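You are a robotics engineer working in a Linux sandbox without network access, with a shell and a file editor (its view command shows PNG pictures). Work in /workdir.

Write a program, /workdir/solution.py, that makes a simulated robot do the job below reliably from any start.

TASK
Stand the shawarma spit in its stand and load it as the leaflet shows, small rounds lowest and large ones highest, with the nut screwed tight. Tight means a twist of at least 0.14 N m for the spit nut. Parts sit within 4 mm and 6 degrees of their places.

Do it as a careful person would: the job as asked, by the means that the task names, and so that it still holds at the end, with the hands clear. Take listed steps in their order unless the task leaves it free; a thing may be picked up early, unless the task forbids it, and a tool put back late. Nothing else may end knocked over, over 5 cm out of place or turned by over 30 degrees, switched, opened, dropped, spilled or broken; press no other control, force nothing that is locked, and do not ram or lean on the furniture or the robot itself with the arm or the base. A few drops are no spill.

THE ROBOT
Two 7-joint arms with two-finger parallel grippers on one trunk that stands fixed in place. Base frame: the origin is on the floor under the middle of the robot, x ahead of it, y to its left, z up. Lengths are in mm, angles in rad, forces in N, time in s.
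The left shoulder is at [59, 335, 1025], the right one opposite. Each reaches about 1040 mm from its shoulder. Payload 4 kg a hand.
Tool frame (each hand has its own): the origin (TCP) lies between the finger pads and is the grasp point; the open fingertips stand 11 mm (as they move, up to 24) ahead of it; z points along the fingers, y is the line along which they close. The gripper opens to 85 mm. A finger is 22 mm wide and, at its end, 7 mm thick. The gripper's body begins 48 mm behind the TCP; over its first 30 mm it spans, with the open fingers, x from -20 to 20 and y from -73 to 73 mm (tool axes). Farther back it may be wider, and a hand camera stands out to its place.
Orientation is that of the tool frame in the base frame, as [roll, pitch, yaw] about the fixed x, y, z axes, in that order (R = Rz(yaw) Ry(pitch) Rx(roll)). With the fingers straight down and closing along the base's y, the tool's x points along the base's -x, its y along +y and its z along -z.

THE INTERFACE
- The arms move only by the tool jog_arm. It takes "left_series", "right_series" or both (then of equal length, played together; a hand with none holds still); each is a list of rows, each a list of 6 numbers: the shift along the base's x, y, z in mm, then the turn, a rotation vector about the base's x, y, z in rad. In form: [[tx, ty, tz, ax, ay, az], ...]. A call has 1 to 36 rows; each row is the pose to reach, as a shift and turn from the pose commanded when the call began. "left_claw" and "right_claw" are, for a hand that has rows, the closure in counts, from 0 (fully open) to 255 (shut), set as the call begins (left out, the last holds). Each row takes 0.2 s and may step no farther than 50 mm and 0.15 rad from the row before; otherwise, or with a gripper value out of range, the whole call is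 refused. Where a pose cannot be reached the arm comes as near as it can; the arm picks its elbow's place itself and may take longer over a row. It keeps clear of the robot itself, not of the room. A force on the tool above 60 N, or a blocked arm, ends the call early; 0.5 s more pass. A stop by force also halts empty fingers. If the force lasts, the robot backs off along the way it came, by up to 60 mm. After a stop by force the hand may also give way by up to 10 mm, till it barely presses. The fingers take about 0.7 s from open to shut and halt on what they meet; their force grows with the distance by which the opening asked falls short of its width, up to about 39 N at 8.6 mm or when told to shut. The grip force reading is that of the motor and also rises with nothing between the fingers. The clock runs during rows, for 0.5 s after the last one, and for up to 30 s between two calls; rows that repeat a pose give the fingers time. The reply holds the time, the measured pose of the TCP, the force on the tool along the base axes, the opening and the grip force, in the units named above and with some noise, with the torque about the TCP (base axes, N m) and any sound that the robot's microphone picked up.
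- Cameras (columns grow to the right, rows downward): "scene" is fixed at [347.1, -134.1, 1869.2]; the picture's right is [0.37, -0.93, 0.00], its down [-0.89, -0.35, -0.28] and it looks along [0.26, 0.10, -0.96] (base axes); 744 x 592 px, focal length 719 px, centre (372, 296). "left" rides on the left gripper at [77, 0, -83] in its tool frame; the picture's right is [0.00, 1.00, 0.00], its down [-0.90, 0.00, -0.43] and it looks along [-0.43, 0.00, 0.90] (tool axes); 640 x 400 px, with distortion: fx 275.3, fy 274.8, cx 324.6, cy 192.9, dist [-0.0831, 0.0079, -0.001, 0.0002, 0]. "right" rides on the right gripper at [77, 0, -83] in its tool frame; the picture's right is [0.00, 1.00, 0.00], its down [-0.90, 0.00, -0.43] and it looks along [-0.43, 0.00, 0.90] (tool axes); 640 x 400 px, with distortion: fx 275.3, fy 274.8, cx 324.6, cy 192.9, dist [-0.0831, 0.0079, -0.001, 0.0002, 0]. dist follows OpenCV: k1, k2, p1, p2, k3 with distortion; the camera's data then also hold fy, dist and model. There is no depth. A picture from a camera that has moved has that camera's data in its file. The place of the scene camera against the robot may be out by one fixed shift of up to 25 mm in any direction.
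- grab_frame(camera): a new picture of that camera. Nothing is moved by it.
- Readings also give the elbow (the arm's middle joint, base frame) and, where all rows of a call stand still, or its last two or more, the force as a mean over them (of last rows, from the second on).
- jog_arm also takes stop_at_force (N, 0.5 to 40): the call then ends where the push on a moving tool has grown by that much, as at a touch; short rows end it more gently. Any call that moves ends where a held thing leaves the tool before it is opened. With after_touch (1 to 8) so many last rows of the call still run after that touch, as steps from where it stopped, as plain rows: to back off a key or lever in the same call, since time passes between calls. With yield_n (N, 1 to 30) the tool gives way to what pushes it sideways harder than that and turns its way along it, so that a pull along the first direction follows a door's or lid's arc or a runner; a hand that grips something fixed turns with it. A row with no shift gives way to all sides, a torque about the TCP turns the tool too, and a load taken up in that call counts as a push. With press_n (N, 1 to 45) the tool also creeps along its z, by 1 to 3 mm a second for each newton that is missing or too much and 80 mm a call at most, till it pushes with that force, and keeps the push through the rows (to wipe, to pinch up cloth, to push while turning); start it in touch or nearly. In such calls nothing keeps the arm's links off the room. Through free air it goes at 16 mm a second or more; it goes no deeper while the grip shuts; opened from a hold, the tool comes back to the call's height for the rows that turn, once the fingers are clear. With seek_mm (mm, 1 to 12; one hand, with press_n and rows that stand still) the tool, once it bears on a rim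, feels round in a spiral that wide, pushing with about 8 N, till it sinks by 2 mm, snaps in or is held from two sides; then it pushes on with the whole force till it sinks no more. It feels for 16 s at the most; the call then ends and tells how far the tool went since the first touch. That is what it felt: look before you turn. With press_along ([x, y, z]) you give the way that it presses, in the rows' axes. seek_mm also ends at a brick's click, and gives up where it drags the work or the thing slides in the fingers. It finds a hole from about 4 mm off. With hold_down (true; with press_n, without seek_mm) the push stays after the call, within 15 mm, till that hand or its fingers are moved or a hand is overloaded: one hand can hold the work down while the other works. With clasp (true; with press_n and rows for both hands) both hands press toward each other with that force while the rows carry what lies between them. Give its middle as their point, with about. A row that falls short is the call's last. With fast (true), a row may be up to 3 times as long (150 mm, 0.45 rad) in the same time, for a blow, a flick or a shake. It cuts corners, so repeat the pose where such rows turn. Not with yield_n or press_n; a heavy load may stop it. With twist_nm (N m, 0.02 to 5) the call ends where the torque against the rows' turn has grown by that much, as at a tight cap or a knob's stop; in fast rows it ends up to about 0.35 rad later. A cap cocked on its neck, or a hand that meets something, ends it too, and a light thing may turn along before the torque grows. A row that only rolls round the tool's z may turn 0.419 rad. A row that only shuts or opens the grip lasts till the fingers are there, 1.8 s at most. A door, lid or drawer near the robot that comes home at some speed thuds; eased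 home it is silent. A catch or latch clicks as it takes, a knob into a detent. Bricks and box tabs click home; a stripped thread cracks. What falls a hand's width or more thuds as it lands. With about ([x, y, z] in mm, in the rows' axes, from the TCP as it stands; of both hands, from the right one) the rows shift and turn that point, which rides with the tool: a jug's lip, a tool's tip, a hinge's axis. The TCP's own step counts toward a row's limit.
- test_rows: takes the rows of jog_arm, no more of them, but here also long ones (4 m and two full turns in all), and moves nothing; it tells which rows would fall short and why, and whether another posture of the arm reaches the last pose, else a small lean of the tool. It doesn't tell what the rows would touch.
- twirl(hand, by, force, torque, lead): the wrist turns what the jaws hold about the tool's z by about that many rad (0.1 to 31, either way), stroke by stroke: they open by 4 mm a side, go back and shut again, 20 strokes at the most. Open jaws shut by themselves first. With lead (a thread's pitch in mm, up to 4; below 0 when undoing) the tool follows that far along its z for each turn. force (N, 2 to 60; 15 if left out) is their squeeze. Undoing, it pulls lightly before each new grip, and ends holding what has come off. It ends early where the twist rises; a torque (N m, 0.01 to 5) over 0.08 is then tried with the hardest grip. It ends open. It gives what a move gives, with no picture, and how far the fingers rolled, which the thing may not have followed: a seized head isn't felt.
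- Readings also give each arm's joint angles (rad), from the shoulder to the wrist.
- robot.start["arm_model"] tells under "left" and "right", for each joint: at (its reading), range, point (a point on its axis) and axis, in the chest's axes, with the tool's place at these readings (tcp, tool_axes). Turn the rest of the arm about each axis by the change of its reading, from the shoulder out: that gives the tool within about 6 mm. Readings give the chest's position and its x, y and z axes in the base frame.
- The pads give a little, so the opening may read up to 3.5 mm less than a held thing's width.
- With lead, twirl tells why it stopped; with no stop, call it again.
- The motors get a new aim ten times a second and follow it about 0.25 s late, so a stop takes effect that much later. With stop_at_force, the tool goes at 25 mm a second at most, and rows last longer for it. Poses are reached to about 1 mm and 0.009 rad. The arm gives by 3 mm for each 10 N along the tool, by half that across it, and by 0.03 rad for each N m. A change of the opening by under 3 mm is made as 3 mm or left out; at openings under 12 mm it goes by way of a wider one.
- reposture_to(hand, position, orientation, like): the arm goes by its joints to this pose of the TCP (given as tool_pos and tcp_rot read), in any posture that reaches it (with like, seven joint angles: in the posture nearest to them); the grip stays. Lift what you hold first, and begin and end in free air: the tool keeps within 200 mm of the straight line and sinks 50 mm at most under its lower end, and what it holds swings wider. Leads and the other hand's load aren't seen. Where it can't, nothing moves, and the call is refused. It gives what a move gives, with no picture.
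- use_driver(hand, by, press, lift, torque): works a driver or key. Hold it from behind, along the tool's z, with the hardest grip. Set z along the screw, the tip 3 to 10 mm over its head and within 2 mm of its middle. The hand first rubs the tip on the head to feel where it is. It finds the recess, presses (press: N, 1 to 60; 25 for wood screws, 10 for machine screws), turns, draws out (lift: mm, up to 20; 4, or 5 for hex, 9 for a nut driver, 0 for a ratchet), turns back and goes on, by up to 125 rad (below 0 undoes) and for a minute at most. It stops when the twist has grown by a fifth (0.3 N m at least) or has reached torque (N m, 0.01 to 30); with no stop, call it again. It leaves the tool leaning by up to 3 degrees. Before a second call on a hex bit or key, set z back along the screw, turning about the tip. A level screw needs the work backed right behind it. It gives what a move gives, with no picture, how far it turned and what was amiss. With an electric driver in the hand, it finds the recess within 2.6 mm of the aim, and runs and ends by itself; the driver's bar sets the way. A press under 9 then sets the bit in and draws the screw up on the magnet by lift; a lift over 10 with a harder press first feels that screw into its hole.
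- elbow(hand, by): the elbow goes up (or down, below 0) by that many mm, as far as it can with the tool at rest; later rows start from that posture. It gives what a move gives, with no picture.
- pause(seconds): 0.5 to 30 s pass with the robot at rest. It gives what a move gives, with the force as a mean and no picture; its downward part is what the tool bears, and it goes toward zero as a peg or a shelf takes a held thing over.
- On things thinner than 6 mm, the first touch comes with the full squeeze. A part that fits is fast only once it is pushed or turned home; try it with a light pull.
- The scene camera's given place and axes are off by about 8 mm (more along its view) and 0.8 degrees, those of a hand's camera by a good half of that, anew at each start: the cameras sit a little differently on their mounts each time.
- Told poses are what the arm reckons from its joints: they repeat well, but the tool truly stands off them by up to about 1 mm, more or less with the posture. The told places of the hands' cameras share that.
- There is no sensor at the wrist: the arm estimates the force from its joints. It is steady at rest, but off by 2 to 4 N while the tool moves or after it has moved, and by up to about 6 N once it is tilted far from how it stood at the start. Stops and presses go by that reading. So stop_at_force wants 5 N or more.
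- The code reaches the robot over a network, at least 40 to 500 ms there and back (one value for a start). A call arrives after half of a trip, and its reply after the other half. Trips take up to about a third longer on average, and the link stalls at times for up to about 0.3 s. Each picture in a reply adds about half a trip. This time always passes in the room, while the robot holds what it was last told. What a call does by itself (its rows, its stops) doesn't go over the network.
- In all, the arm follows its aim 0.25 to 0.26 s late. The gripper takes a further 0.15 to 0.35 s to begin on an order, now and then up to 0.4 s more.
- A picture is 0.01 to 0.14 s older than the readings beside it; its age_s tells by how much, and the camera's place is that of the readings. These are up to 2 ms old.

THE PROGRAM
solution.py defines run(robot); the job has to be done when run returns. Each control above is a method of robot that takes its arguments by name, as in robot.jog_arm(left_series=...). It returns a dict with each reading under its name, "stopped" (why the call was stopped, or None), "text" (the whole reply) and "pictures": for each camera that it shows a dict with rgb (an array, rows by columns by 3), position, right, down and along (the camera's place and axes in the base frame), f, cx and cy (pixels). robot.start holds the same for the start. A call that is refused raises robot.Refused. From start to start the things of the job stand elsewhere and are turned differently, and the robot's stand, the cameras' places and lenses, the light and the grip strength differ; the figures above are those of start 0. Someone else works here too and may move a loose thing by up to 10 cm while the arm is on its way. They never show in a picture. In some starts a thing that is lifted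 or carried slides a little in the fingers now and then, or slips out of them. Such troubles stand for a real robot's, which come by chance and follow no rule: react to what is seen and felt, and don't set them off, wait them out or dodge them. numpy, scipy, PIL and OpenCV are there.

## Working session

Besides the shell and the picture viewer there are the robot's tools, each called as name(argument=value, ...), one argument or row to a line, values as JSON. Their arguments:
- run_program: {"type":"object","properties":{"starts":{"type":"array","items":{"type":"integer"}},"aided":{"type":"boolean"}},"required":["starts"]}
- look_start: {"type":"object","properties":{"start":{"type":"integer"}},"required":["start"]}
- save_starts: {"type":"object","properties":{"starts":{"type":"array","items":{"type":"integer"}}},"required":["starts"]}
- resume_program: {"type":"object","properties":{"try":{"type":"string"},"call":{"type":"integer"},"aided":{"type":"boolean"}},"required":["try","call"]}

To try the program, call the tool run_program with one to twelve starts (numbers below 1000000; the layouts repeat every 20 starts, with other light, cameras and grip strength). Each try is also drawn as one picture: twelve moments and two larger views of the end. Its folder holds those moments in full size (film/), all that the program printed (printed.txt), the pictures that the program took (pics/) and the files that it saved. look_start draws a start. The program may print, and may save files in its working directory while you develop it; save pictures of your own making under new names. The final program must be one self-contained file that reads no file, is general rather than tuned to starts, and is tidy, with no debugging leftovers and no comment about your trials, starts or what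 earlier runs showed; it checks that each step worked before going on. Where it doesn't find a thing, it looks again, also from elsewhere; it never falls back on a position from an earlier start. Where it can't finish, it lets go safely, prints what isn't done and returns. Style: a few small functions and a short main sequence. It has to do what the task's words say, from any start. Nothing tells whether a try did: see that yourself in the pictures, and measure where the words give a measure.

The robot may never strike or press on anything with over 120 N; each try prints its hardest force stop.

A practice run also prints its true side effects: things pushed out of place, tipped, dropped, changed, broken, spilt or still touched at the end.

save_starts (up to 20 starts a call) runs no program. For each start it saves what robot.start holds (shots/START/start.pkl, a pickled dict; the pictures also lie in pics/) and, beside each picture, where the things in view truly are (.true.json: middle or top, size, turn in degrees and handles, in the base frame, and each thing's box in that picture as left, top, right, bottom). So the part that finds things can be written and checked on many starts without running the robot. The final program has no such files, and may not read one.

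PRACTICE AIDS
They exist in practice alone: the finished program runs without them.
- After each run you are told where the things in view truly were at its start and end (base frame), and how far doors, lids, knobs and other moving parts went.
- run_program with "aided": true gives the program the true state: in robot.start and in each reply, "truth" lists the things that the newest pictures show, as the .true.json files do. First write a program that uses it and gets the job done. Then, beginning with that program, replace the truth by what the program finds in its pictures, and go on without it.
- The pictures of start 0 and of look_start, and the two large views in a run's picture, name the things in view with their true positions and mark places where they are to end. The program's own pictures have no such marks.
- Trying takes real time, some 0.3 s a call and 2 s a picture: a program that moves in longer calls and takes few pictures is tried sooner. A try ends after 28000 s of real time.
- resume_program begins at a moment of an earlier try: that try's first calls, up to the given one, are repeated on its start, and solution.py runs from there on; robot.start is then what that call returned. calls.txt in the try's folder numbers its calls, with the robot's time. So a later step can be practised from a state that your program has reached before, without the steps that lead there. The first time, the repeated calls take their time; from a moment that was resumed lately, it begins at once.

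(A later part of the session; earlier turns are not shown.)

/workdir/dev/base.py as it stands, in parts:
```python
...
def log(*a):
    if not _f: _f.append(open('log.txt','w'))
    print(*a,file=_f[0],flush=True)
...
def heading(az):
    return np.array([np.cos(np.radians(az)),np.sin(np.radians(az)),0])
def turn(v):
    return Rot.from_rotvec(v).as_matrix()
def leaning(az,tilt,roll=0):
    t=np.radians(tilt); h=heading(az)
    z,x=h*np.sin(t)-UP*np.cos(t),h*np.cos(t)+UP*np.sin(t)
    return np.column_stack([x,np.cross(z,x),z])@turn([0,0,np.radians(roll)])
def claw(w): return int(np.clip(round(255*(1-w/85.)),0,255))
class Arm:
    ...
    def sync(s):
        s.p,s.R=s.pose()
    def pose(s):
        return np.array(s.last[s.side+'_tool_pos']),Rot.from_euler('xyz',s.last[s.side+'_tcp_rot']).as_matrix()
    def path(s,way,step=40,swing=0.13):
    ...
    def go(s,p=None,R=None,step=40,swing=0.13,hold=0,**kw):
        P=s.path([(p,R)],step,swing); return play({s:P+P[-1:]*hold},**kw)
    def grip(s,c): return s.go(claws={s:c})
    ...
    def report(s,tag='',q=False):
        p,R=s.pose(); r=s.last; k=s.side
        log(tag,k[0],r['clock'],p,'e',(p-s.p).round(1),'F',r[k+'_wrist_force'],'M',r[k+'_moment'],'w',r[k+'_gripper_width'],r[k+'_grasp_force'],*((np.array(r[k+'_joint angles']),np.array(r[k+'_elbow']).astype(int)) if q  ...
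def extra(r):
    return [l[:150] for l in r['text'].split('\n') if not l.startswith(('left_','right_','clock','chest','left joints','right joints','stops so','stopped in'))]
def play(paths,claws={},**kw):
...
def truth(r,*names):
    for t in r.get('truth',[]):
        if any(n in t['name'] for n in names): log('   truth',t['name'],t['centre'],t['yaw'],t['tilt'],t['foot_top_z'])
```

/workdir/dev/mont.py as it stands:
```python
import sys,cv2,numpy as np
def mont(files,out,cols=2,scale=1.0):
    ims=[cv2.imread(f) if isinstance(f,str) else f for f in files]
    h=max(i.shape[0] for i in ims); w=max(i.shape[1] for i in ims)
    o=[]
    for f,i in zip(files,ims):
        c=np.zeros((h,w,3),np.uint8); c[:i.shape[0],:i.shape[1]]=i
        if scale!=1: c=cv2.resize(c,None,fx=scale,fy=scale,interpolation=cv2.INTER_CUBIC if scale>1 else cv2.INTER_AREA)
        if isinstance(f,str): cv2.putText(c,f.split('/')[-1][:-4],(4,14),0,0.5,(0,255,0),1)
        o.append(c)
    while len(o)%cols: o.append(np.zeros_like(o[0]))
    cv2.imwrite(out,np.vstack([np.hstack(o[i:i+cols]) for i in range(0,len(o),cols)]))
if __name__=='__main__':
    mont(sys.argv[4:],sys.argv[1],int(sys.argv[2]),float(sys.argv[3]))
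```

View /workdir/v/a.png

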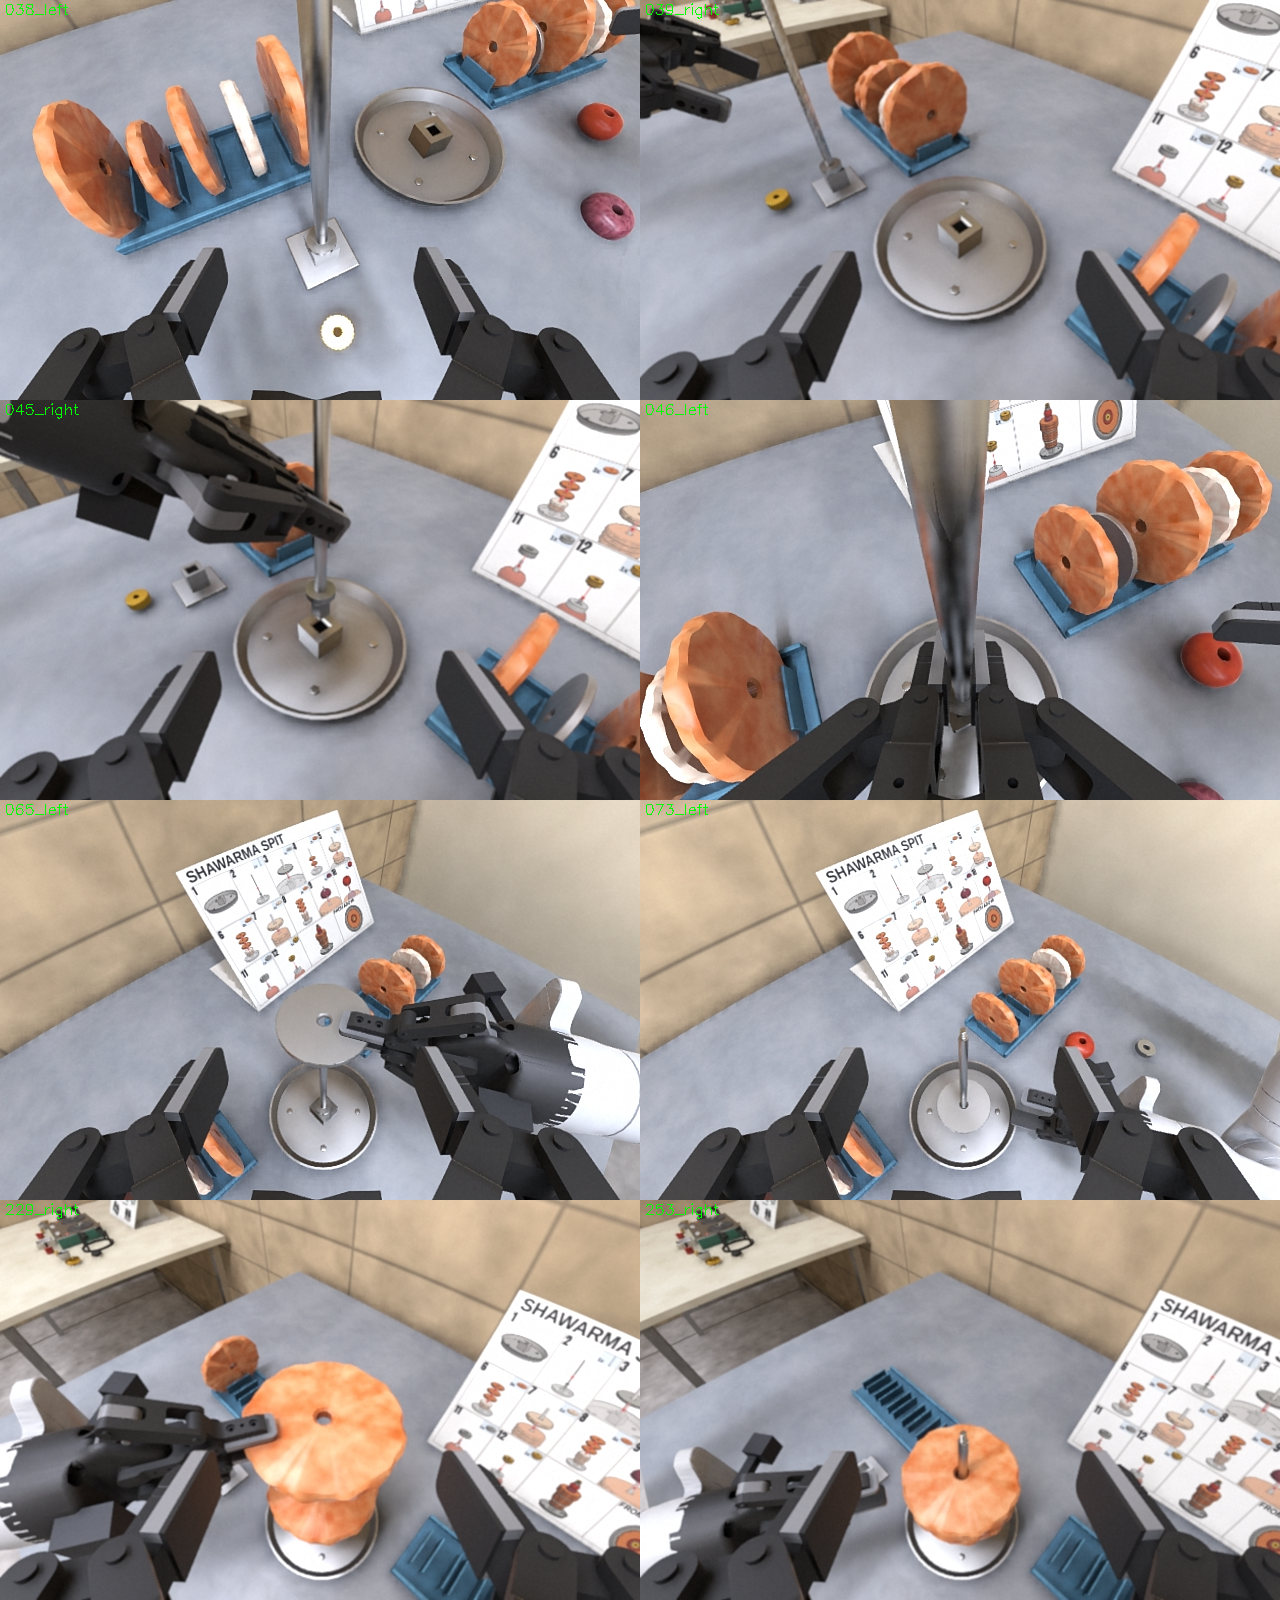

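```bash
cd /workdir && tail -14 runs/007_start2/calls.txt; cat > dev/e8.py <<'EOF'
AX=np.array([690,0,0.])
def mirror(a,p,az,tilt,roll=0): return np.array(p)*[1,a.sg,1],leaning(-a.sg*az,tilt,-a.sg*roll)
def home(a): return mirror(a,(580,270,1080),15,65)
def watch(a):
    Q=leaning(-a.sg*45,70); return AX+[0,0,1235]-heading(-a.sg*45)*160-Q@[77,0,-83],Q
def T(r,nm): return [t for t in r['truth'] if nm in t['name']]
def run(robot):
    L,R=Arm(robot,'left'),Arm(robot,'right'); both=(L,R)
    def shot(a,tag=''):
        r=robot.grab_frame(camera=a.side); log('shot',tag,a.side); return r
    top=926; worker=R; L.go(*watch(L)); L.report('watch',1)
    for nm,d,h,w in (('onion half',54,20,51),('cored tomato',53,34,50),('top collar',35,12,0),('spit nut',27,15,0)):
        a=L if nm=='spit nut' else R; b=R if a is L else L
        if a is not worker:
            a.go(*home(a)); play({b:b.path([watch(b)])},claws={b:0}); worker=a; b.report('watch',1)
        c=np.array(T(robot.grab_frame(camera='scene'),nm)[0]['centre']); log('shot','scene','scene')
        Q=leaning(-a.sg*30,45); off=Q@[-5,0,16]; lift=14 if h>30 else 11; p=np.r_[c[:2],740+lift]-off
        play({a:a.path([(p+[0,0,150],leaning(-a.sg*30,60)),(p+[0,0,60],Q),(p+[0,0,60],Q)])},claws={a:claw(d+16)}); a.report(nm,1); shot(a,'pre '+nm)
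        a.go(p,step=10); a.grip(claw(w)); a.report('grip',1)
        a.go(p+[0,0,60],step=15)
        Q=leaning(-a.sg*55,45); off=Q@[-5,0,16]
        a.go(p+[0,0,110],Q); a.report('turned',1)
        a.go([620,a.sg*130,1060]); a.report('high',1); shot(a,'high '+nm)
        a.go(AX+[0,0,1008+8+lift]-off,hold=1); a.report('over',1); truth(shot(a,'over '+nm),nm,'sha'); shot(b,'over '+nm)
        if nm=='spit nut': break
        a.go(AX+[0,0,top+lift+1]-off,step=4,stop_at_force=6); a.report('down',1)
        a.grip(claw(d+16)); top+=h
        a.go(a.p-heading(-a.sg*55)*50+[0,0,40],step=20); truth(shot(a,'out '+nm),nm,'sha'); shot(b,'out '+nm)
        a.go([620,a.sg*130,1060])
    a.go(a.p-[0,0,25],step=2,stop_at_force=6); a.report('touch',1); truth(a.last,'nut','sha','collar')
    for k in range(3):
        c=a.p+a.R@[-5,0,16]
        rows=[(c+turn([0,0,-t])@(a.p-c),turn([0,0,-t])@a.R) for t in np.arange(1,10)*0.12]
        p0,R0=a.p,a.R
        play({a:rows},press_n=5,press_along=[0,0,-1]); a.sync(); a.report('stroke',1); truth(a.last,'nut','sha','collar')
        a.grip(claw(38)); truth(shot(a,'nut'),'nut')
        a.go(np.r_[p0[:2],a.p[2]],R0); a.report('back',1)
        a.grip(255); truth(a.last,'nut')
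EOF
cat dev/base.py dev/e8.py > solution.py
```

```text
210 434.8 s jog_arm
211 436.2 s jog_arm
212 438.3 s jog_arm
213 438.6 s grab_frame
214 439.1 s grab_frame
215 443.5 s jog_arm
216 445.6 s jog_arm
217 447.7 s jog_arm
218 450.6 s jog_arm
219 450.9 s grab_frame
220 453.1 s jog_arm
221 454.8 s jog_arm
222 456.4 s jog_arm
223 459.8 s jog_arm
```

resume_program(
  try="runs/007_start2",
  call=217,
  aided=true,
)

```text
start 2: the program ran to its end; ended at 589 s after 85 calls; force stops 0; side effects: spit rod is still touched; picture: runs/009_start2/film.png
truly, at the start (base frame, mm): shawarma spit middle [625.0, 170.0, 877.0], turned -90.0 degrees; foot plate middle [760.0, -194.0, 787.0], turned 90.0 degrees; small chicken round middle [760.0, 286.0, 789.0], turned 90.0 degrees; small chicken round middle [760.0, -286.0, 789.0], turned 90.0 degrees; fat round middle [760.0, 194.0, 794.0], turned 90.0 degrees; medium chicken round middle [760.0, 240.0, 799.0], turned 180.0 degrees; medium chicken round middle [760.0, -148.0, 799.0], turned 180.0 degrees; medium chicken round middle [760.0, -378.0, 799.0], turned 180.0 degrees; fat round middle [760.0, -332.0, 794.0], turned 90.0 degrees; large chicken round middle [760.0, 332.0, 809.0], turned 90.0 degrees; large chicken round middle [760.0, 148.0, 809.0], turned 90.0 degrees; large chicken round middle [760.0, -240.0, 809.0], turned 90.0 degrees; onion half middle [519.0, -137.0, 750.0], turned -59.0 degrees; cored tomato middle [617.0, -241.0, 757.0], turned -98.0 degrees; top collar middle [518.0, -336.0, 746.0], turned -79.0 degrees; spit nut middle [554.0, 189.0, 747.0], turned -99.0 degrees
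truly, at the end (base frame, mm): shawarma spit middle [691.0, 1.0, 877.0], turned -89.0 degrees; medium chicken round middle [689.0, 1.0, 835.0], turned -87.0 degrees; medium chicken round middle [689.0, 0.0, 849.0], turned 89.0 degrees; large chicken round middle [690.0, 1.0, 919.0], turned -86.0 degrees; large chicken round middle [690.0, 1.0, 905.0], turned -86.0 degrees; large chicken round middle [690.0, 0.0, 891.0], turned 90.0 degrees; onion half middle [690.0, 1.0, 936.0], turned -35.0 degrees; cored tomato middle [690.0, 1.0, 963.0], turned -73.0 degrees; top collar middle [691.0, 1.0, 986.0], turned -44.0 degrees; spit nut middle [525.0, 141.0, 747.0], turned -99.0 degrees
```

```bash
cd /workdir; grep -v '^shot' runs/009_start2/log.txt | sed -e 's/ e \[[^]]*\]//' | cut -c1-200; ls runs/009_start2/pics | grep png | tail -32 | tr '\n' ' '
```

```text
watch l 448.7 [ 613.1   77.4 1134.4] F [-0.1, -1.2, -0.9] M [0.25, -0.37, 0.01] w 85.3 0.0 [-0.39  0.31 -0.65  1.97  1.24 -0.45 -0.81] [ 175  384 1426]
onion half r 457.4 [ 512.8 -140.6  825.5] F [-0.3, -0.4, 0.0] M [0.1, -0.08, 0.16] w 69.9 0.0 [-0.5   1.26 -1.33  2.4  -0.75 -1.13  1.45] [ 405 -532 1158]
grip r 461.6 [ 512.5 -140.6  765.7] F [-1.1, -0.6, 1.2] M [0.09, -0.14, 0.2] w 52.8 5.0 [-0.48  1.44 -1.2   2.4  -0.54 -1.21  1.43] [ 425 -529 1087]
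turned r 465.0 [ 512.8 -141.3  875.8] F [-1.2, -1.0, -2.4] M [0.27, -0.22, -0.18] w 52.8 4.9 [-0.74  0.96 -1.22  2.21 -1.13 -0.29  2.15] [ 305 -568 1271]
high r 467.6 [ 620.2 -130.3 1060.4] F [-1.6, -0.5, -2.1] M [0.26, -0.4, -0.25] w 52.8 5.1 [-0.13  0.39 -0.25  1.64 -0.76  0.74  1.37] [ 216 -355 1414]
over r 470.1 [ 686.    -6.1 1041.6] F [-0.9, -1.5, -2.4] M [0.37, -0.21, 0.0] w 52.8 4.7 [ 0.17  0.59 -0.18  1.37 -0.62  0.64  1.08] [ 289 -295 1375]
   truth shawarma spit [690.0, 0.0, 877.0] -90.0 0 [746.0, 1008.0]
   truth onion half [691.0, -1.0, 1026.0] -34.0 0 [1015.0, 1036.0]
down r 476.6 [686.1  -6.9 952.6] F [-1.2, -0.8, 0.0] M [0.08, -0.16, 0.07] w 52.8 5.1 [ 0.11  0.7  -0.28  1.49 -0.73  0.43  1.29] [ 329 -306 1346]
   truth shawarma spit [690.0, 0.0, 877.0] -90.0 0 [746.0, 1008.0]
   truth onion half [691.0, -1.0, 936.0] -34.0 0 [926.0, 946.0]
cored tomato r 486.3 [ 610.5 -244.8  829.4] F [-0.5, -0.3, 0.7] M [0.04, -0.11, 0.02] w 70.5 0.0 [-0.81  1.2  -1.24  2.12 -0.89 -0.64  1.87] [ 321 -619 1183]
grip r 490.3 [ 610.5 -244.9  768.8] F [-0.8, -0.4, 1.1] M [0.04, -0.09, 0.1] w 52.5 7.0 [-0.8   1.38 -1.19  2.12 -0.7  -0.72  1.84] [ 341 -630 1112]
turned r 494.2 [ 610.7 -245.3  879.1] F [-0.8, -1.2, -1.8] M [0.32, -0.14, 0.01] w 52.5 7.1 [-0.54  0.72 -0.47  1.87 -1.    0.48  2.07] [ 293 -476 1342]
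high r 496.2 [ 620.8 -130.9 1060.5] F [-1.0, -0.4, -2.0] M [0.26, -0.21, -0.07] w 52.5 7.1 [-0.17  0.39 -0.31  1.64 -0.73  0.72  1.34] [ 215 -363 1414]
over r 498.7 [ 685.8   -6.1 1044.7] F [-1.1, -2.1, -2.0] M [0.43, -0.25, 0.09] w 52.5 6.9 [ 0.15  0.59 -0.22  1.36 -0.58  0.64  1.04] [ 290 -300 1375]
   truth shawarma spit [690.0, 0.0, 877.0] -90.0 0 [746.0, 1008.0]
   truth cored tomato [691.0, 0.0, 1033.0] -72.0 0 [1016.0, 1050.0]
down r 504.2 [685.7  -6.8 975.8] F [-1.0, -0.5, -0.2] M [0.05, -0.12, 0.1] w 52.5 6.9 [ 0.11  0.67 -0.28  1.47 -0.67  0.47  1.2 ] [ 319 -306 1355]
   truth shawarma spit [690.0, 0.0, 877.0] -90.0 0 [746.0, 1008.0]
   truth cored tomato [691.0, -1.0, 963.0] -72.0 0 [946.0, 980.0]
top collar r 514.4 [ 511.2 -340.5  826.1] F [-1.3, -0.3, -0.2] M [0.14, -0.12, 0.06] w 51.3 0.0 [-1.23  1.25 -1.31  2.36 -0.89 -0.58  2.08] [ 183 -706 1164]
grip r 518.5 [ 511.6 -339.9  766. ] F [-0.7, -0.3, -0.7] M [0.11, -0.07, 0.04] w 35.7 41.5 [-1.2   1.44 -1.22  2.35 -0.69 -0.69  2.07] [ 202 -721 1084]
turned r 522.6 [ 511.7 -339.9  876. ] F [-1.6, -1.6, -1.8] M [0.27, -0.25, 0.03] w 35.7 41.5 [-0.93  0.68 -0.58  2.06 -0.89  0.56  2.23] [ 209 -543 1355]
high r 525.1 [ 620.1 -130.1 1060.9] F [-1.5, -1.1, -0.7] M [0.19, -0.3, -0.04] w 35.7 41.6 [-0.27  0.41 -0.45  1.64 -0.66  0.68  1.3 ] [ 217 -380 1411]
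over r 527.5 [ 685.6   -6.5 1041.4] F [-1.4, -1.6, 0.0] M [0.01, -0.21, -0.03] w 35.7 41.9 [ 0.1   0.6  -0.31  1.36 -0.49  0.61  0.98] [ 295 -313 1373]
   truth shawarma spit [690.0, 0.0, 877.0] -90.0 0 [746.0, 1008.0]
   truth top collar [690.0, -1.0, 1022.0] -54.0 0 [1016.0, 1028.0]
down r 531.2 [ 685.8   -6.1 1006.6] F [-1.5, -1.3, -0.1] M [0.07, -0.13, 0.12] w 35.7 41.5 [ 0.07  0.64 -0.35  1.42 -0.51  0.52  1.04] [ 311 -317 1363]
   truth shawarma spit [690.0, 0.0, 877.0] -90.0 0 [746.0, 1008.0]
   truth top collar [690.0, -1.0, 986.0] -54.0 0 [980.0, 992.0]
watch r 541.1 [ 613.4  -77.  1134.4] F [-2.1, -0.7, -1.5] M [0.27, -0.4, -0.13] w 85.3 0.1 [-0.78  0.85 -1.61  1.96 -1.12 -0.34  1.92] [ 274 -559 1306]
spit nut l 544.3 [546.9 193.8 825.2] F [-3.6, -1.3, 1.3] M [0.4, -0.26, 0.34] w 42.9 0.0 [-0.1   0.69 -0.24  2.34  0.36 -0.62  0.13] [ 324  361 1351]
grip l 548.5 [546.8 193.6 765.5] F [-1.2, -0.7, -0.3] M [0.22, -0.13, 0.17] w 0.0 31.2 [-0.05  0.88 -0.17  2.34  0.31 -0.8   0.21] [ 382  351 1294]
turned l 551.8 [546.8 194.2 876.4] F [-1.8, 2.1, -0.4] M [-0.11, -0.21, -0.11] w 0.0 31.1 [-0.82  0.92 -1.09  2.1   1.    0.11  0.13] [ 277  578 1286]
high l 554.6 [ 619.4  130.7 1059.5] F [-2.4, 0.2, -0.8] M [0.01, -0.34, 0.04] w 0.0 31.7 [-0.72  0.85 -1.48  1.62  0.7   0.69  0.22] [ 286  545 1306]
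over l 557.0 [ 685.1    7.1 1040.8] F [-1.0, -0.6, -0.4] M [0.24, -0.06, 0.13] w 0.0 31.2 [-0.3   0.91 -1.26  1.35  0.78  0.68  0.1 ] [ 370  437 1287]
   truth shawarma spit [690.0, 0.0, 877.0] -90.0 0 [746.0, 1008.0]
   truth spit nut [525.0, 141.0, 747.0] -99.0 0 [740.0, 755.0]
STOPPED stopped in row 9 (left hand): the force on the tool changed by as much as was asked; the c
touch l 560.6 [ 685.     7.4 1032.4] F [-0.2, 0.8, -0.8] M [0.05, -0.1, 0.03] w 0.0 31.6 [-0.3   0.92 -1.24  1.37  0.79  0.65  0.1 ] [ 372  438 1286]
   truth shawarma spit [690.0, 0.0, 877.0] -90.0 0 [746.0, 1008.0]
   truth top collar [690.0, -1.0, 986.0] -54.0 0 [980.0, 992.0]
   truth spit nut [525.0, 141.0, 747.0] -99.0 0 [740.0, 755.0]
STOPPED reach
stroke l 563.1 [ 689.7    5.8 1028.5] F [-1.0, -0.5, 1.7] M [0.05, 0.06, 0.13] w 0.0 30.9 [ 0.17  1.28 -1.49  0.02  0.65  1.84  1.43] [ 457  274 1150] left hand out of reach, approached as far as the 
   truth shawarma spit [691.0, 1.0, 877.0] -90.0 1 [746.0, 1008.0]
   truth top collar [691.0, 1.0, 986.0] -46.0 1 [980.0, 992.0]
   truth spit nut [525.0, 141.0, 747.0] -99.0 0 [740.0, 755.0]
   truth spit nut [525.0, 141.0, 747.0] -99.0 0 [740.0, 755.0]
back l 568.1 [ 687.4   11.3 1025.8] F [-2.5, 1.1, -1.3] M [0.07, -0.39, 0.15] w 38.0 0.1 [-0.3   0.92 -1.23  1.38  0.78  0.64  0.1 ] [ 372  438 1286]
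   truth spit nut [525.0, 141.0, 747.0] -99.0 0 [740.0, 755.0]
STOPPED reach
stroke l 572.2 [ 692.5   10.6 1026.8] F [-1.3, -1.4, 5.1] M [-0.23, -0.15, 0.21] w 5.5 41.1 [ 0.15  1.28 -1.48  0.03  0.64  1.83  1.44] [ 459  278 1149] left hand out of reach, approached as far as th
   truth shawarma spit [690.0, 0.0, 877.0] -89.0 0 [746.0, 1008.0]
   truth top collar [689.0, 0.0, 986.0] -44.0 0 [980.0, 992.0]
   truth spit nut [525.0, 141.0, 747.0] -99.0 0 [740.0, 755.0]
   truth spit nut [525.0, 141.0, 747.0] -99.0 0 [740.0, 755.0]
back l 578.3 [ 686.5    7.2 1023. ] F [-1.3, 0.6, -1.8] M [-0.12, -0.11, -0.14] w 38.0 0.1 [-0.29  0.91 -1.19  1.37  0.72  0.62  0.15] [ 371  433 1288]
   truth spit nut [525.0, 141.0, 747.0] -99.0 0 [740.0, 755.0]
STOPPED reach
stroke l 582.5 [ 690.7    6.8 1022.5] F [0.0, -0.2, 3.5] M [-0.24, 0.07, 0.11] w 5.2 40.5 [ 0.14  1.29 -1.45  0.09  0.61  1.8   1.42] [ 459  286 1148] left hand out of reach, approached as far as the 
   truth shawarma spit [689.0, 0.0, 877.0] -89.0 0 [746.0, 1008.0]
   truth top collar [689.0, 0.0, 986.0] -44.0 0 [980.0, 992.0]
   truth spit nut [525.0, 141.0, 747.0] -99.0 0 [740.0, 755.0]
   truth spit nut [525.0, 141.0, 747.0] -99.0 0 [740.0, 755.0]
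back l 587.6 [ 687.6    9.9 1019. ] F [-0.9, 0.8, -1.5] M [0.0, -0.22, -0.09] w 38.0 0.1 [-0.29  0.89 -1.15  1.39  0.68  0.59  0.17] [ 368  431 1294]
   truth spit nut [525.0, 141.0, 747.0] -99.0 0 [740.0, 755.0]
259_scene.png 261_right.png 267_right.png 269_right.png 270_left.png 275_right.png 276_left.png 278_scene.png 280_right.png 286_right.png 288_right.png 289_left.png 293_right.png 294_left.png 297_scene.png 299_right.png 305_right.png 307_right.png 308_left.png 312_right.png 313_left.png 318_scene.png 320_left.png 326_left.png 328_left.png 329_right.png 333_left.png 339_left.png 344_left.png 
```

```bash
cd /workdir && grep -n ' 54[0-9]\.' runs/009_start2/calls.txt; cat > dev/e9.py <<'EOF'
AX=np.array([690,0,0.])
def T(r,nm): return [t for t in r['truth'] if nm in t['name']]
def run(robot):
    L,R=Arm(robot,'left'),Arm(robot,'right'); a,b=L,R
    def shot(a,tag=''):
        r=robot.grab_frame(camera=a.side); log('shot',tag,a.side); return r
    nm='spit nut'; d=27
    Q=leaning(-a.sg*30,40); G=np.array([-4,0,15.]); off=Q@G; lift=11
    for k in range(2):
        c=np.array(T(robot.grab_frame(camera='scene'),nm)[0]['centre']); log('shot','scene','scene'); p=np.r_[c[:2],740+lift]-off
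        play({a:a.path([(p+[0,0,150],leaning(-a.sg*30,60)),(p+[0,0,60],Q),(p+[0,0,60],Q)][k:])},claws={a:claw(d+16)}); a.report(nm,1); shot(a,'pre '+nm)
    a.go(p,step=10); a.grip(255); a.report('grip',1)
    a.go(p+[0,0,60],step=15)
    Q=leaning(-a.sg*55,40)
    a.go(p+[0,0,110],Q); a.report('turned',1)
    a.go([620,a.sg*130,1060]); a.report('high',1); shot(a,'high '+nm)
    Q=leaning(20,40); off=Q@G
    R.go([560,-150,1140])
    a.go(AX+[0,0,1008+8+lift]-off,Q,hold=1); a.report('over',1); r=shot(a,'over '+nm); truth(r,nm,'sha'); shot(b,'over '+nm)
    a.go(a.p-[0,0,25],step=2,stop_at_force=6); a.report('touch',1); truth(a.last,'nut','sha','collar')
    for k in range(16):
        c=a.p+a.R@G
        rows=[(c+turn([0,0,-t])@(a.p-c),turn([0,0,-t])@a.R) for t in np.arange(1,15)*0.12]
        p0,R0=a.p,a.R
        r=play({a:rows},press_n=5,press_along=[0,0,-1],twist_nm=0.25); a.sync(); a.report('stroke',1); truth(a.last,'nut','sha')
        if r['stopped']: log(r['text']); break
        a.grip(claw(38))
        if k<2: shot(a,'nut')
        play({a:[(q+[0,0,a.p[2]-p0[2]],Q) for q,Q in rows[-2::-1]+[(p0,R0)]]}); a.report('back',1)
        a.grip(255); truth(a.last,'nut')
EOF
cat dev/base.py dev/e9.py > solution.py
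```

```text
274:274 541.1 s jog_arm
275:275 541.5 s grab_frame
276:276 544.3 s jog_arm
277:277 544.6 s grab_frame
278:278 546.8 s jog_arm
279:279 548.5 s jog_arm
```

resume_program(
  try="runs/009_start2",
  call=274,
  aided=true,
)

```text
start 2: the program ran to its end; ended at 584 s after 23 calls; force stops 0; side effects: spit rod is still touched; picture: runs/010_start2/film.png
truly, at the start (base frame, mm): shawarma spit middle [625.0, 170.0, 877.0], turned -90.0 degrees; foot plate middle [760.0, -194.0, 787.0], turned 90.0 degrees; small chicken round middle [760.0, 286.0, 789.0], turned 90.0 degrees; small chicken round middle [760.0, -286.0, 789.0], turned 90.0 degrees; fat round middle [760.0, 194.0, 794.0], turned 90.0 degrees; medium chicken round middle [760.0, 240.0, 799.0], turned 180.0 degrees; medium chicken round middle [760.0, -148.0, 799.0], turned 180.0 degrees; medium chicken round middle [760.0, -378.0, 799.0], turned 180.0 degrees; fat round middle [760.0, -332.0, 794.0], turned 90.0 degrees; large chicken round middle [760.0, 332.0, 809.0], turned 90.0 degrees; large chicken round middle [760.0, 148.0, 809.0], turned 90.0 degrees; large chicken round middle [760.0, -240.0, 809.0], turned 90.0 degrees; onion half middle [519.0, -137.0, 750.0], turned -59.0 degrees; cored tomato middle [617.0, -241.0, 757.0], turned -98.0 degrees; top collar middle [518.0, -336.0, 746.0], turned -79.0 degrees; spit nut middle [554.0, 189.0, 747.0], turned -99.0 degrees
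truly, at the end (base frame, mm): shawarma spit middle [690.0, 0.0, 877.0], turned -90.0 degrees; small chicken round middle [690.0, 0.0, 793.0], turned 86.0 degrees; medium chicken round middle [688.0, 1.0, 835.0], turned -88.0 degrees; medium chicken round middle [688.0, 0.0, 849.0], turned 87.0 degrees; medium chicken round middle [689.0, -1.0, 863.0], turned 88.0 degrees; large chicken round middle [688.0, 1.0, 919.0], turned -88.0 degrees; large chicken round middle [688.0, 1.0, 905.0], turned -88.0 degrees; large chicken round middle [689.0, -1.0, 891.0], turned 89.0 degrees; onion half middle [690.0, -1.0, 936.0], turned -34.0 degrees; cored tomato middle [690.0, 0.0, 963.0], turned -72.0 degrees; top collar middle [689.0, 0.0, 986.0], turned -54.0 degrees; spit nut middle [525.0, 141.0, 747.0], turned -99.0 degrees
```

```bash
cd /workdir; grep -v '^shot' runs/010_start2/log.txt | sed -e 's/ e \[[^]]*\]//' | cut -c1-220 | head -90; ls runs/010_start2/pics | grep png | tail -12 | tr '\n' ' '
```

```text
spit nut l 544.3 [547.9 191.8 825.6] F [-3.3, -0.6, 1.6] M [0.35, -0.3, 0.27] w 42.9 0.0 [-0.07  0.64 -0.24  2.28  0.34 -0.44  0.09] [ 309  353 1363]
spit nut l 546.6 [548.  191.9 825.9] F [-3.3, -0.6, 1.6] M [0.34, -0.29, 0.28] w 42.9 0.2 [-0.07  0.64 -0.24  2.28  0.34 -0.44  0.09] [ 309  353 1363]
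grip l 550.8 [547.7 191.8 765.5] F [-0.1, -0.4, -0.9] M [0.15, -0.08, 0.09] w 0.0 30.9 [-0.01  0.82 -0.17  2.29  0.3  -0.62  0.16] [ 367  339 1311]
turned l 554.9 [548.  192.  874.9] F [-0.4, -0.2, -0.5] M [0.12, -0.09, -0.03] w 0.0 31.2 [-0.76  0.87 -1.08  2.05  0.86  0.21  0.19] [ 283  554 1302]
high l 557.8 [ 620.7  129.7 1060.7] F [-0.9, 0.2, -1.7] M [-0.07, -0.29, 0.04] w 0.0 31.1 [-0.65  0.79 -1.4   1.55  0.62  0.77  0.25] [ 286  518 1326]
over l 563.0 [ 684.3   -2.4 1041. ] F [-0.7, 0.1, 1.0] M [0.04, 0.06, -0.03] w 0.0 30.9 [ 0.67  0.75 -0.16  1.01  0.81  1.17 -1.37] [ 286  157 1334]
   truth shawarma spit [690.0, 0.0, 877.0] -90.0 0 [746.0, 1008.0]
   truth spit nut [525.0, 141.0, 747.0] -99.0 0 [740.0, 755.0]
STOPPED stopped in row 8 (left hand): the force on the tool changed by as much as was asked; the c
touch l 566.5 [ 684.1   -2.3 1033.2] F [-0.7, 1.0, 2.1] M [0.0, 0.05, -0.03] w 0.0 31.9 [ 0.67  0.75 -0.15  1.03  0.81  1.15 -1.38] [ 288  156 1333]
   truth shawarma spit [690.0, 0.0, 877.0] -90.0 0 [746.0, 1008.0]
   truth top collar [690.0, -1.0, 986.0] -54.0 0 [980.0, 992.0]
   truth spit nut [525.0, 141.0, 747.0] -99.0 0 [740.0, 755.0]
stroke l 571.4 [ 688.9    5.6 1033. ] F [0.4, 0.6, 4.4] M [-0.06, -0.07, -0.09] w 0.0 32.0 [-0.21  1.02 -1.24  1.01  0.5   1.03  0.72] [ 406  412 1248]
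   truth shawarma spit [690.0, 0.0, 877.0] -90.0 0 [746.0, 1008.0]
   truth spit nut [525.0, 141.0, 747.0] -99.0 0 [740.0, 755.0]
back l 577.6 [ 683.8   -1.7 1027.6] F [-0.6, 1.1, -0.9] M [0.0, -0.07, -0.19] w 38.0 0.1 [ 0.7   0.74 -0.08  1.06  0.75  1.1  -1.37] [ 280  152 1334]
   truth spit nut [525.0, 141.0, 747.0] -99.0 0 [740.0, 755.0]
STOPPED stopped in row 11 (left hand): the torque grew by the amount asked; the commanded pose is 
stroke l 583.7 [ 686.     5.2 1026.8] F [-1.4, -0.9, -1.5] M [-0.03, -0.52, 0.11] w 5.2 40.4 [-0.1   0.73 -0.87  1.35  0.54  0.61  0.02] [ 335  365 1342]
   truth shawarma spit [690.0, 0.0, 877.0] -90.0 0 [746.0, 1008.0]
   truth spit nut [525.0, 141.0, 747.0] -99.0 0 [740.0, 755.0]
clock: 583.7
left_tool_pos: [686.0, 5.2, 1026.8]
left_tcp_rot: [3.138, -0.698, -0.794]
left_wrist_force: [-1.4, -0.9, -1.5]
left_moment: [-0.03, -0.52, 0.11]
left_gripper_width: 5.2
left_grasp_force: 40.4
left_joint angles: [-0.103, 0.73, -0.871, 1.353, 0.538, 0.611, 0.024]
left_elbow: [335.0, 365.9, 1342.1]
right_tool_pos: [560.9, -149.5, 1140.1]
right_tcp_rot: [3.136, -1.22, 0.791]
right_wrist_force: [-1.6, -1.1, -0.6]
right_moment: [0.19, -0.25, -0.01]
right_gripper_width: 85.3
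right_grasp_force: 0.2
right_joint angles: [-1.136, 0.742, -1.676, 2.1, -1.182, -0.093, 1.937]
right_elbow: [166.0, -589.0, 1339.1]
left joints allow a turn about the tool's z of: [3.316, -4.014]
chest position: [0.1, 0.1, 1024.7]
chest axes: [[1.0, 0.0001, 0.0], [-0.0001, 1.0, -0.0001], [0.0, 0.0001, 1.0]]
stopped in row 11 (left hand): the torque grew by the amount asked; the commanded pose is now the measured one
320_scene.png 322_left.png 323_scene.png 325_left.png 331_left.png 334_left.png 335_right.png 339_left.png 
```

```bash
cd /workdir && P=runs/010_start2/pics; Q=runs/009_start2/pics; python3 dev/mont.py v/a.png 2 1 $P/325_left.png $P/334_left.png $Q/267_right.png $Q/269_right.png $Q/307_right.png $Q/308_left.png; grep ' 54[0-9]\.\| 55[0-9]\.' runs/010_start2/calls.txt
```

```text
274 541.1 s jog_arm
275 541.5 s grab_frame
276 544.3 s jog_arm
277 544.6 s grab_frame
278 545.1 s grab_frame
279 546.6 s jog_arm
280 546.9 s grab_frame
281 549.1 s jog_arm
282 550.8 s jog_arm
283 552.4 s jog_arm
284 554.9 s jog_arm
285 557.8 s jog_arm
286 558.1 s grab_frame
287 559.7 s jog_arm
```

View /workdir/v/a.png

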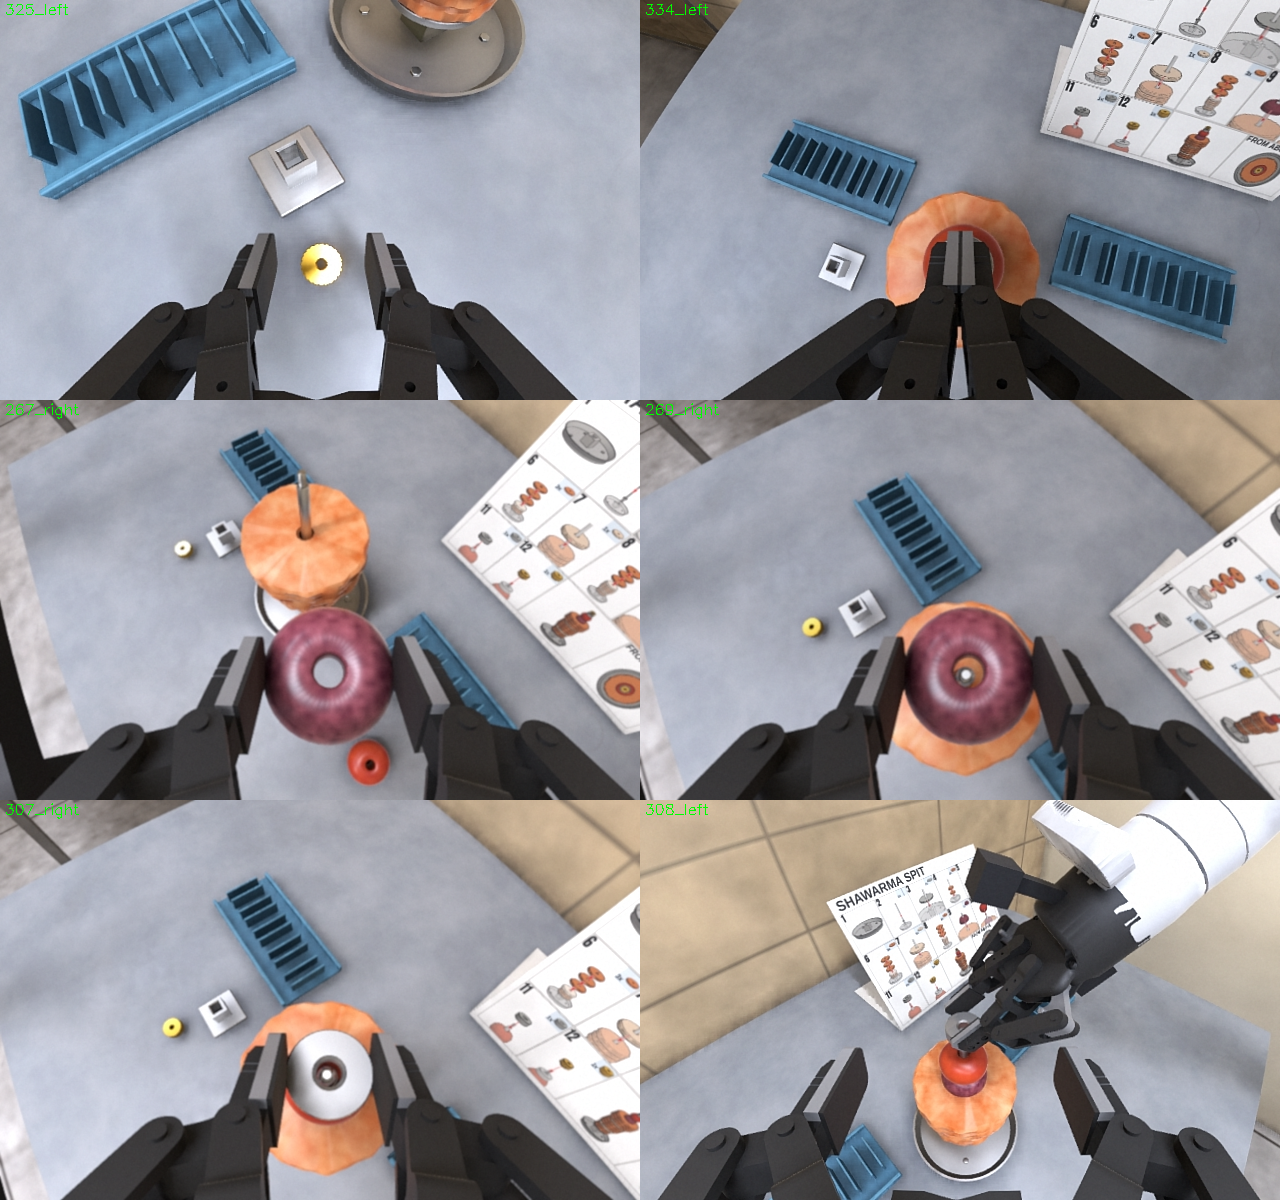

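```bash
cd /workdir && sed -i 's/    for k in range(2):\n        c=np/XX/' dev/e9.py && python3 - <<'EOF'
s=open('/workdir/dev/e9.py').read()
s=s.replace("    for k in range(2):\n        c=np","    for k in range(1,2):\n        c=np")
open('/workdir/dev/e9.py','w').write(s)
EOF
cat dev/base.py dev/e9.py > solution.py
```

```text
(no output)
```

resume_program(
  try="runs/010_start2",
  call=283,
  aided=true,
)

```text
start 2: the program ran to its end; ended at 599 s after 25 calls; force stops 0; side effects: spit collar is still touched; picture: runs/011_start2/film.png
truly, at the start (base frame, mm): shawarma spit middle [625.0, 170.0, 877.0], turned -90.0 degrees; foot plate middle [760.0, -194.0, 787.0], turned 90.0 degrees; small chicken round middle [760.0, 286.0, 789.0], turned 90.0 degrees; small chicken round middle [760.0, -286.0, 789.0], turned 90.0 degrees; fat round middle [760.0, 194.0, 794.0], turned 90.0 degrees; medium chicken round middle [760.0, 240.0, 799.0], turned 180.0 degrees; medium chicken round middle [760.0, -148.0, 799.0], turned 180.0 degrees; medium chicken round middle [760.0, -378.0, 799.0], turned 180.0 degrees; fat round middle [760.0, -332.0, 794.0], turned 90.0 degrees; large chicken round middle [760.0, 332.0, 809.0], turned 90.0 degrees; large chicken round middle [760.0, 148.0, 809.0], turned 90.0 degrees; large chicken round middle [760.0, -240.0, 809.0], turned 90.0 degrees; onion half middle [519.0, -137.0, 750.0], turned -59.0 degrees; cored tomato middle [617.0, -241.0, 757.0], turned -98.0 degrees; top collar middle [518.0, -336.0, 746.0], turned -79.0 degrees; spit nut middle [554.0, 189.0, 747.0], turned -99.0 degrees
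truly, at the end (base frame, mm): shawarma spit middle [690.0, 0.0, 877.0], turned -90.0 degrees; small chicken round middle [690.0, -1.0, 793.0], turned 85.0 degrees; medium chicken round middle [689.0, 1.0, 835.0], turned -89.0 degrees; medium chicken round middle [688.0, 0.0, 849.0], turned 87.0 degrees; medium chicken round middle [689.0, -1.0, 863.0], turned 88.0 degrees; large chicken round middle [689.0, 0.0, 919.0], turned -89.0 degrees; large chicken round middle [689.0, 0.0, 905.0], turned -88.0 degrees; large chicken round middle [689.0, -1.0, 891.0], turned 88.0 degrees; onion half middle [691.0, -1.0, 936.0], turned -35.0 degrees; cored tomato middle [691.0, -1.0, 963.0], turned -73.0 degrees; top collar middle [690.0, 0.0, 986.0], turned -73.0 degrees; spit nut middle [690.0, 0.0, 1007.0], turned 120.0 degrees
```

```bash
cd /workdir; grep -v '^shot\|^left\|^right\|^chest\|^clock\|^back' runs/011_start2/log.txt | sed -e 's/ e \[[^]]*\]//' | cut -c1-200 | head -90; ls runs/011_start2/pics | grep png | tail -12 | tr '\n' ' '
```

```text
spit nut l 554.4 [519.5 143.6 825.1] F [0.4, 0.3, -0.1] M [0.18, 0.11, -0.12] w 43.2 0.0 [ 0.16  0.62 -0.17  2.34  0.14 -0.49  0.11] [ 300  296 1369]
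grip l 558.6 [519.6 143.3 765.2] F [-0.8, -0.8, 1.1] M [0.35, -0.04, 0.15] w 27.5 42.1 [ 0.19  0.81 -0.13  2.34  0.12 -0.69  0.15] [ 359  277 1314]
turned l 561.9 [519.3 143.5 875. ] F [-2.7, 1.5, -1.5] M [-0.2, -0.25, -0.01] w 27.5 41.8 [-0.56  0.72 -0.9   2.15  0.82  0.02  0.07] [ 287  481 1345]
high l 564.1 [ 620.9  129.4 1060. ] F [-2.3, -0.1, -1.8] M [-0.03, -0.32, 0.1] w 27.5 41.7 [-0.65  0.79 -1.4   1.55  0.61  0.78  0.25] [ 287  516 1325]
over l 569.3 [ 684.1   -3.  1040.6] F [-1.5, -0.1, -0.7] M [0.1, -0.18, -0.14] w 27.5 42.4 [ 0.67  0.75 -0.16  1.    0.8   1.18 -1.36] [ 289  156 1331]
   truth shawarma spit [690.0, 0.0, 877.0] -90.0 0 [746.0, 1008.0]
   truth spit nut [689.0, -1.0, 1023.0] -49.0 0 [1015.0, 1031.0]
STOPPED stopped in row 12 (left hand): the force on the tool changed by as much as was asked; the 
touch l 573.6 [ 684.7   -2.1 1025.5] F [-0.4, 0.6, 0.2] M [0.15, -0.17, -0.01] w 27.5 41.6 [ 0.67  0.76 -0.15  1.03  0.81  1.14 -1.38] [ 291  155 1329]
   truth shawarma spit [690.0, 0.0, 877.0] -90.0 0 [746.0, 1008.0]
   truth top collar [690.0, 0.0, 986.0] -51.0 0 [980.0, 992.0]
   truth spit nut [690.0, 0.0, 1007.0] -49.0 0 [1000.0, 1015.0]
stroke l 577.6 [ 688.6    4.8 1025.2] F [-1.7, 1.3, 3.3] M [-0.21, -0.11, 0.04] w 27.5 41.4 [-0.2   1.03 -1.23  1.01  0.51  1.03  0.71] [ 407  409 1247]
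   truth shawarma spit [690.0, 0.0, 877.0] -90.0 0 [746.0, 1008.0]
   truth spit nut [690.0, -1.0, 1007.0] -144.0 0 [1000.0, 1015.0]
   truth spit nut [690.0, 0.0, 1007.0] -144.0 0 [1000.0, 1015.0]
stroke l 588.9 [ 689.2    6.3 1019.3] F [-2.0, -0.1, 4.9] M [-0.17, -0.27, 0.04] w 27.5 42.0 [-0.19  1.02 -1.2   1.01  0.47  1.03  0.74] [ 408  408 1247]
   truth shawarma spit [690.0, 0.0, 877.0] -90.0 0 [746.0, 1008.0]
   truth spit nut [690.0, 1.0, 1007.0] 120.0 0 [999.0, 1015.0]
   truth spit nut [690.0, 0.0, 1007.0] 120.0 0 [999.0, 1014.0]
STOPPED stopped in row 5 (left hand): the torque grew by the amount asked; the commanded pose is n
stroke l 598.8 [ 684.4    1.5 1012.2] F [-1.7, -1.7, -0.1] M [0.32, -0.18, 0.05] w 34.8 41.8 [ 0.47  0.6  -0.22  1.38  0.7   0.63 -0.9 ] [ 273  227 1373]
   truth shawarma spit [690.0, 0.0, 877.0] -90.0 0 [746.0, 1008.0]
   truth spit nut [690.0, 0.0, 1007.0] 120.0 0 [999.0, 1014.0]
stopped in row 5 (left hand): the torque grew by the amount asked; the commanded pose is now the measured one
331_scene.png 333_left.png 339_left.png 342_left.png 343_right.png 347_left.png 353_left.png 
```

```bash
cd /workdir && grep ' 57[0-9]\.' runs/011_start2/calls.txt; cat > dev/e10.py <<'EOF'
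def T(r,nm): return [t for t in r['truth'] if nm in t['name']]
def run(robot):
    L,R=Arm(robot,'left'),Arm(robot,'right'); a,b=L,R
    G=np.array([-4,0,15.]); robot.grab_frame(camera='left')
    c=a.p+a.R@G; p0,R0=a.p,a.R
    def at(t,dz): return c+turn([0,0,-t])@(p0-c)-[0,0,dz],turn([0,0,-t])@R0
    ts=np.linspace(0,1.74,13); dz=0; prev=None; stuck=0
    for k in range(45):
        w=24.5 if stuck<2 else 22 if stuck<4 else 0
        a.grip(claw(w)); m0=a.last['left_moment'][2]; f=a.last['left_grasp_force']
        r=play({a:[at(t,dz+t*0.16) for t in ts[1:]]+[at(ts[-1],dz+0.28)]*2}); m1=r['left_moment'][2]; F=r['left_wrist_force']; n=T(r,'nut')[0]
        r2=a.grip(claw(38)); m2=r2['left_moment'][2]
        turned=None if prev is None else (prev-n['yaw'])%360; prev=n['yaw']
        log(k,r['clock'],f,'M',m0,m1,m2,'twist',round(m1-m2,2),'F',np.array(F)-r2['left_wrist_force'],'turned',turned,n['centre'],n['foot_top_z'],a.pose()[0][2],r['stopped'],*extra(r))
        if turned is not None and (turned<60 or turned>300):
            stuck+=1
            if stuck>=6: break
        else: dz+=0.28
        play({a:[at(t,dz) for t in ts[-2::-1]]})
    robot.grab_frame(camera='left')
    a.go(a.p+[0,0,40]); robot.grab_frame(camera='left'); robot.grab_frame(camera='right')
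EOF
cat dev/base.py dev/e10.py > solution.py
```

```text
296 570.1 s grab_frame
297 573.6 s jog_arm
298 577.6 s jog_arm
299 579.5 s jog_arm
300 579.8 s grab_frame
```

resume_program(
  try="runs/011_start2",
  call=297,
  aided=true,
)

```text
start 2: the program ran to its end; ended at 861 s after 116 calls; force stops 0; side effects: none; picture: runs/012_start2/film.png
truly, at the start (base frame, mm): shawarma spit middle [625.0, 170.0, 877.0], turned -90.0 degrees; foot plate middle [760.0, -194.0, 787.0], turned 90.0 degrees; small chicken round middle [760.0, 286.0, 789.0], turned 90.0 degrees; small chicken round middle [760.0, -286.0, 789.0], turned 90.0 degrees; fat round middle [760.0, 194.0, 794.0], turned 90.0 degrees; medium chicken round middle [760.0, 240.0, 799.0], turned 180.0 degrees; medium chicken round middle [760.0, -148.0, 799.0], turned 180.0 degrees; medium chicken round middle [760.0, -378.0, 799.0], turned 180.0 degrees; fat round middle [760.0, -332.0, 794.0], turned 90.0 degrees; large chicken round middle [760.0, 332.0, 809.0], turned 90.0 degrees; large chicken round middle [760.0, 148.0, 809.0], turned 90.0 degrees; large chicken round middle [760.0, -240.0, 809.0], turned 90.0 degrees; onion half middle [519.0, -137.0, 750.0], turned -59.0 degrees; cored tomato middle [617.0, -241.0, 757.0], turned -98.0 degrees; top collar middle [518.0, -336.0, 746.0], turned -79.0 degrees; spit nut middle [554.0, 189.0, 747.0], turned -99.0 degrees
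truly, at the end (base frame, mm): shawarma spit middle [690.0, 0.0, 877.0], turned -93.0 degrees; small chicken round middle [690.0, -1.0, 793.0], turned 83.0 degrees; medium chicken round middle [689.0, 1.0, 835.0], turned -91.0 degrees; medium chicken round middle [688.0, 0.0, 849.0], turned 84.0 degrees; medium chicken round middle [689.0, -1.0, 863.0], turned 85.0 degrees; large chicken round middle [689.0, 1.0, 919.0], turned -91.0 degrees; large chicken round middle [689.0, 0.0, 905.0], turned -91.0 degrees; large chicken round middle [689.0, -1.0, 891.0], turned 86.0 degrees; onion half middle [690.0, 0.0, 936.0], turned -37.0 degrees; cored tomato middle [690.0, 0.0, 963.0], turned -75.0 degrees; top collar middle [690.0, 0.0, 986.0], turned -54.0 degrees; spit nut middle [690.0, 0.0, 1001.0], turned -52.0 degrees
```

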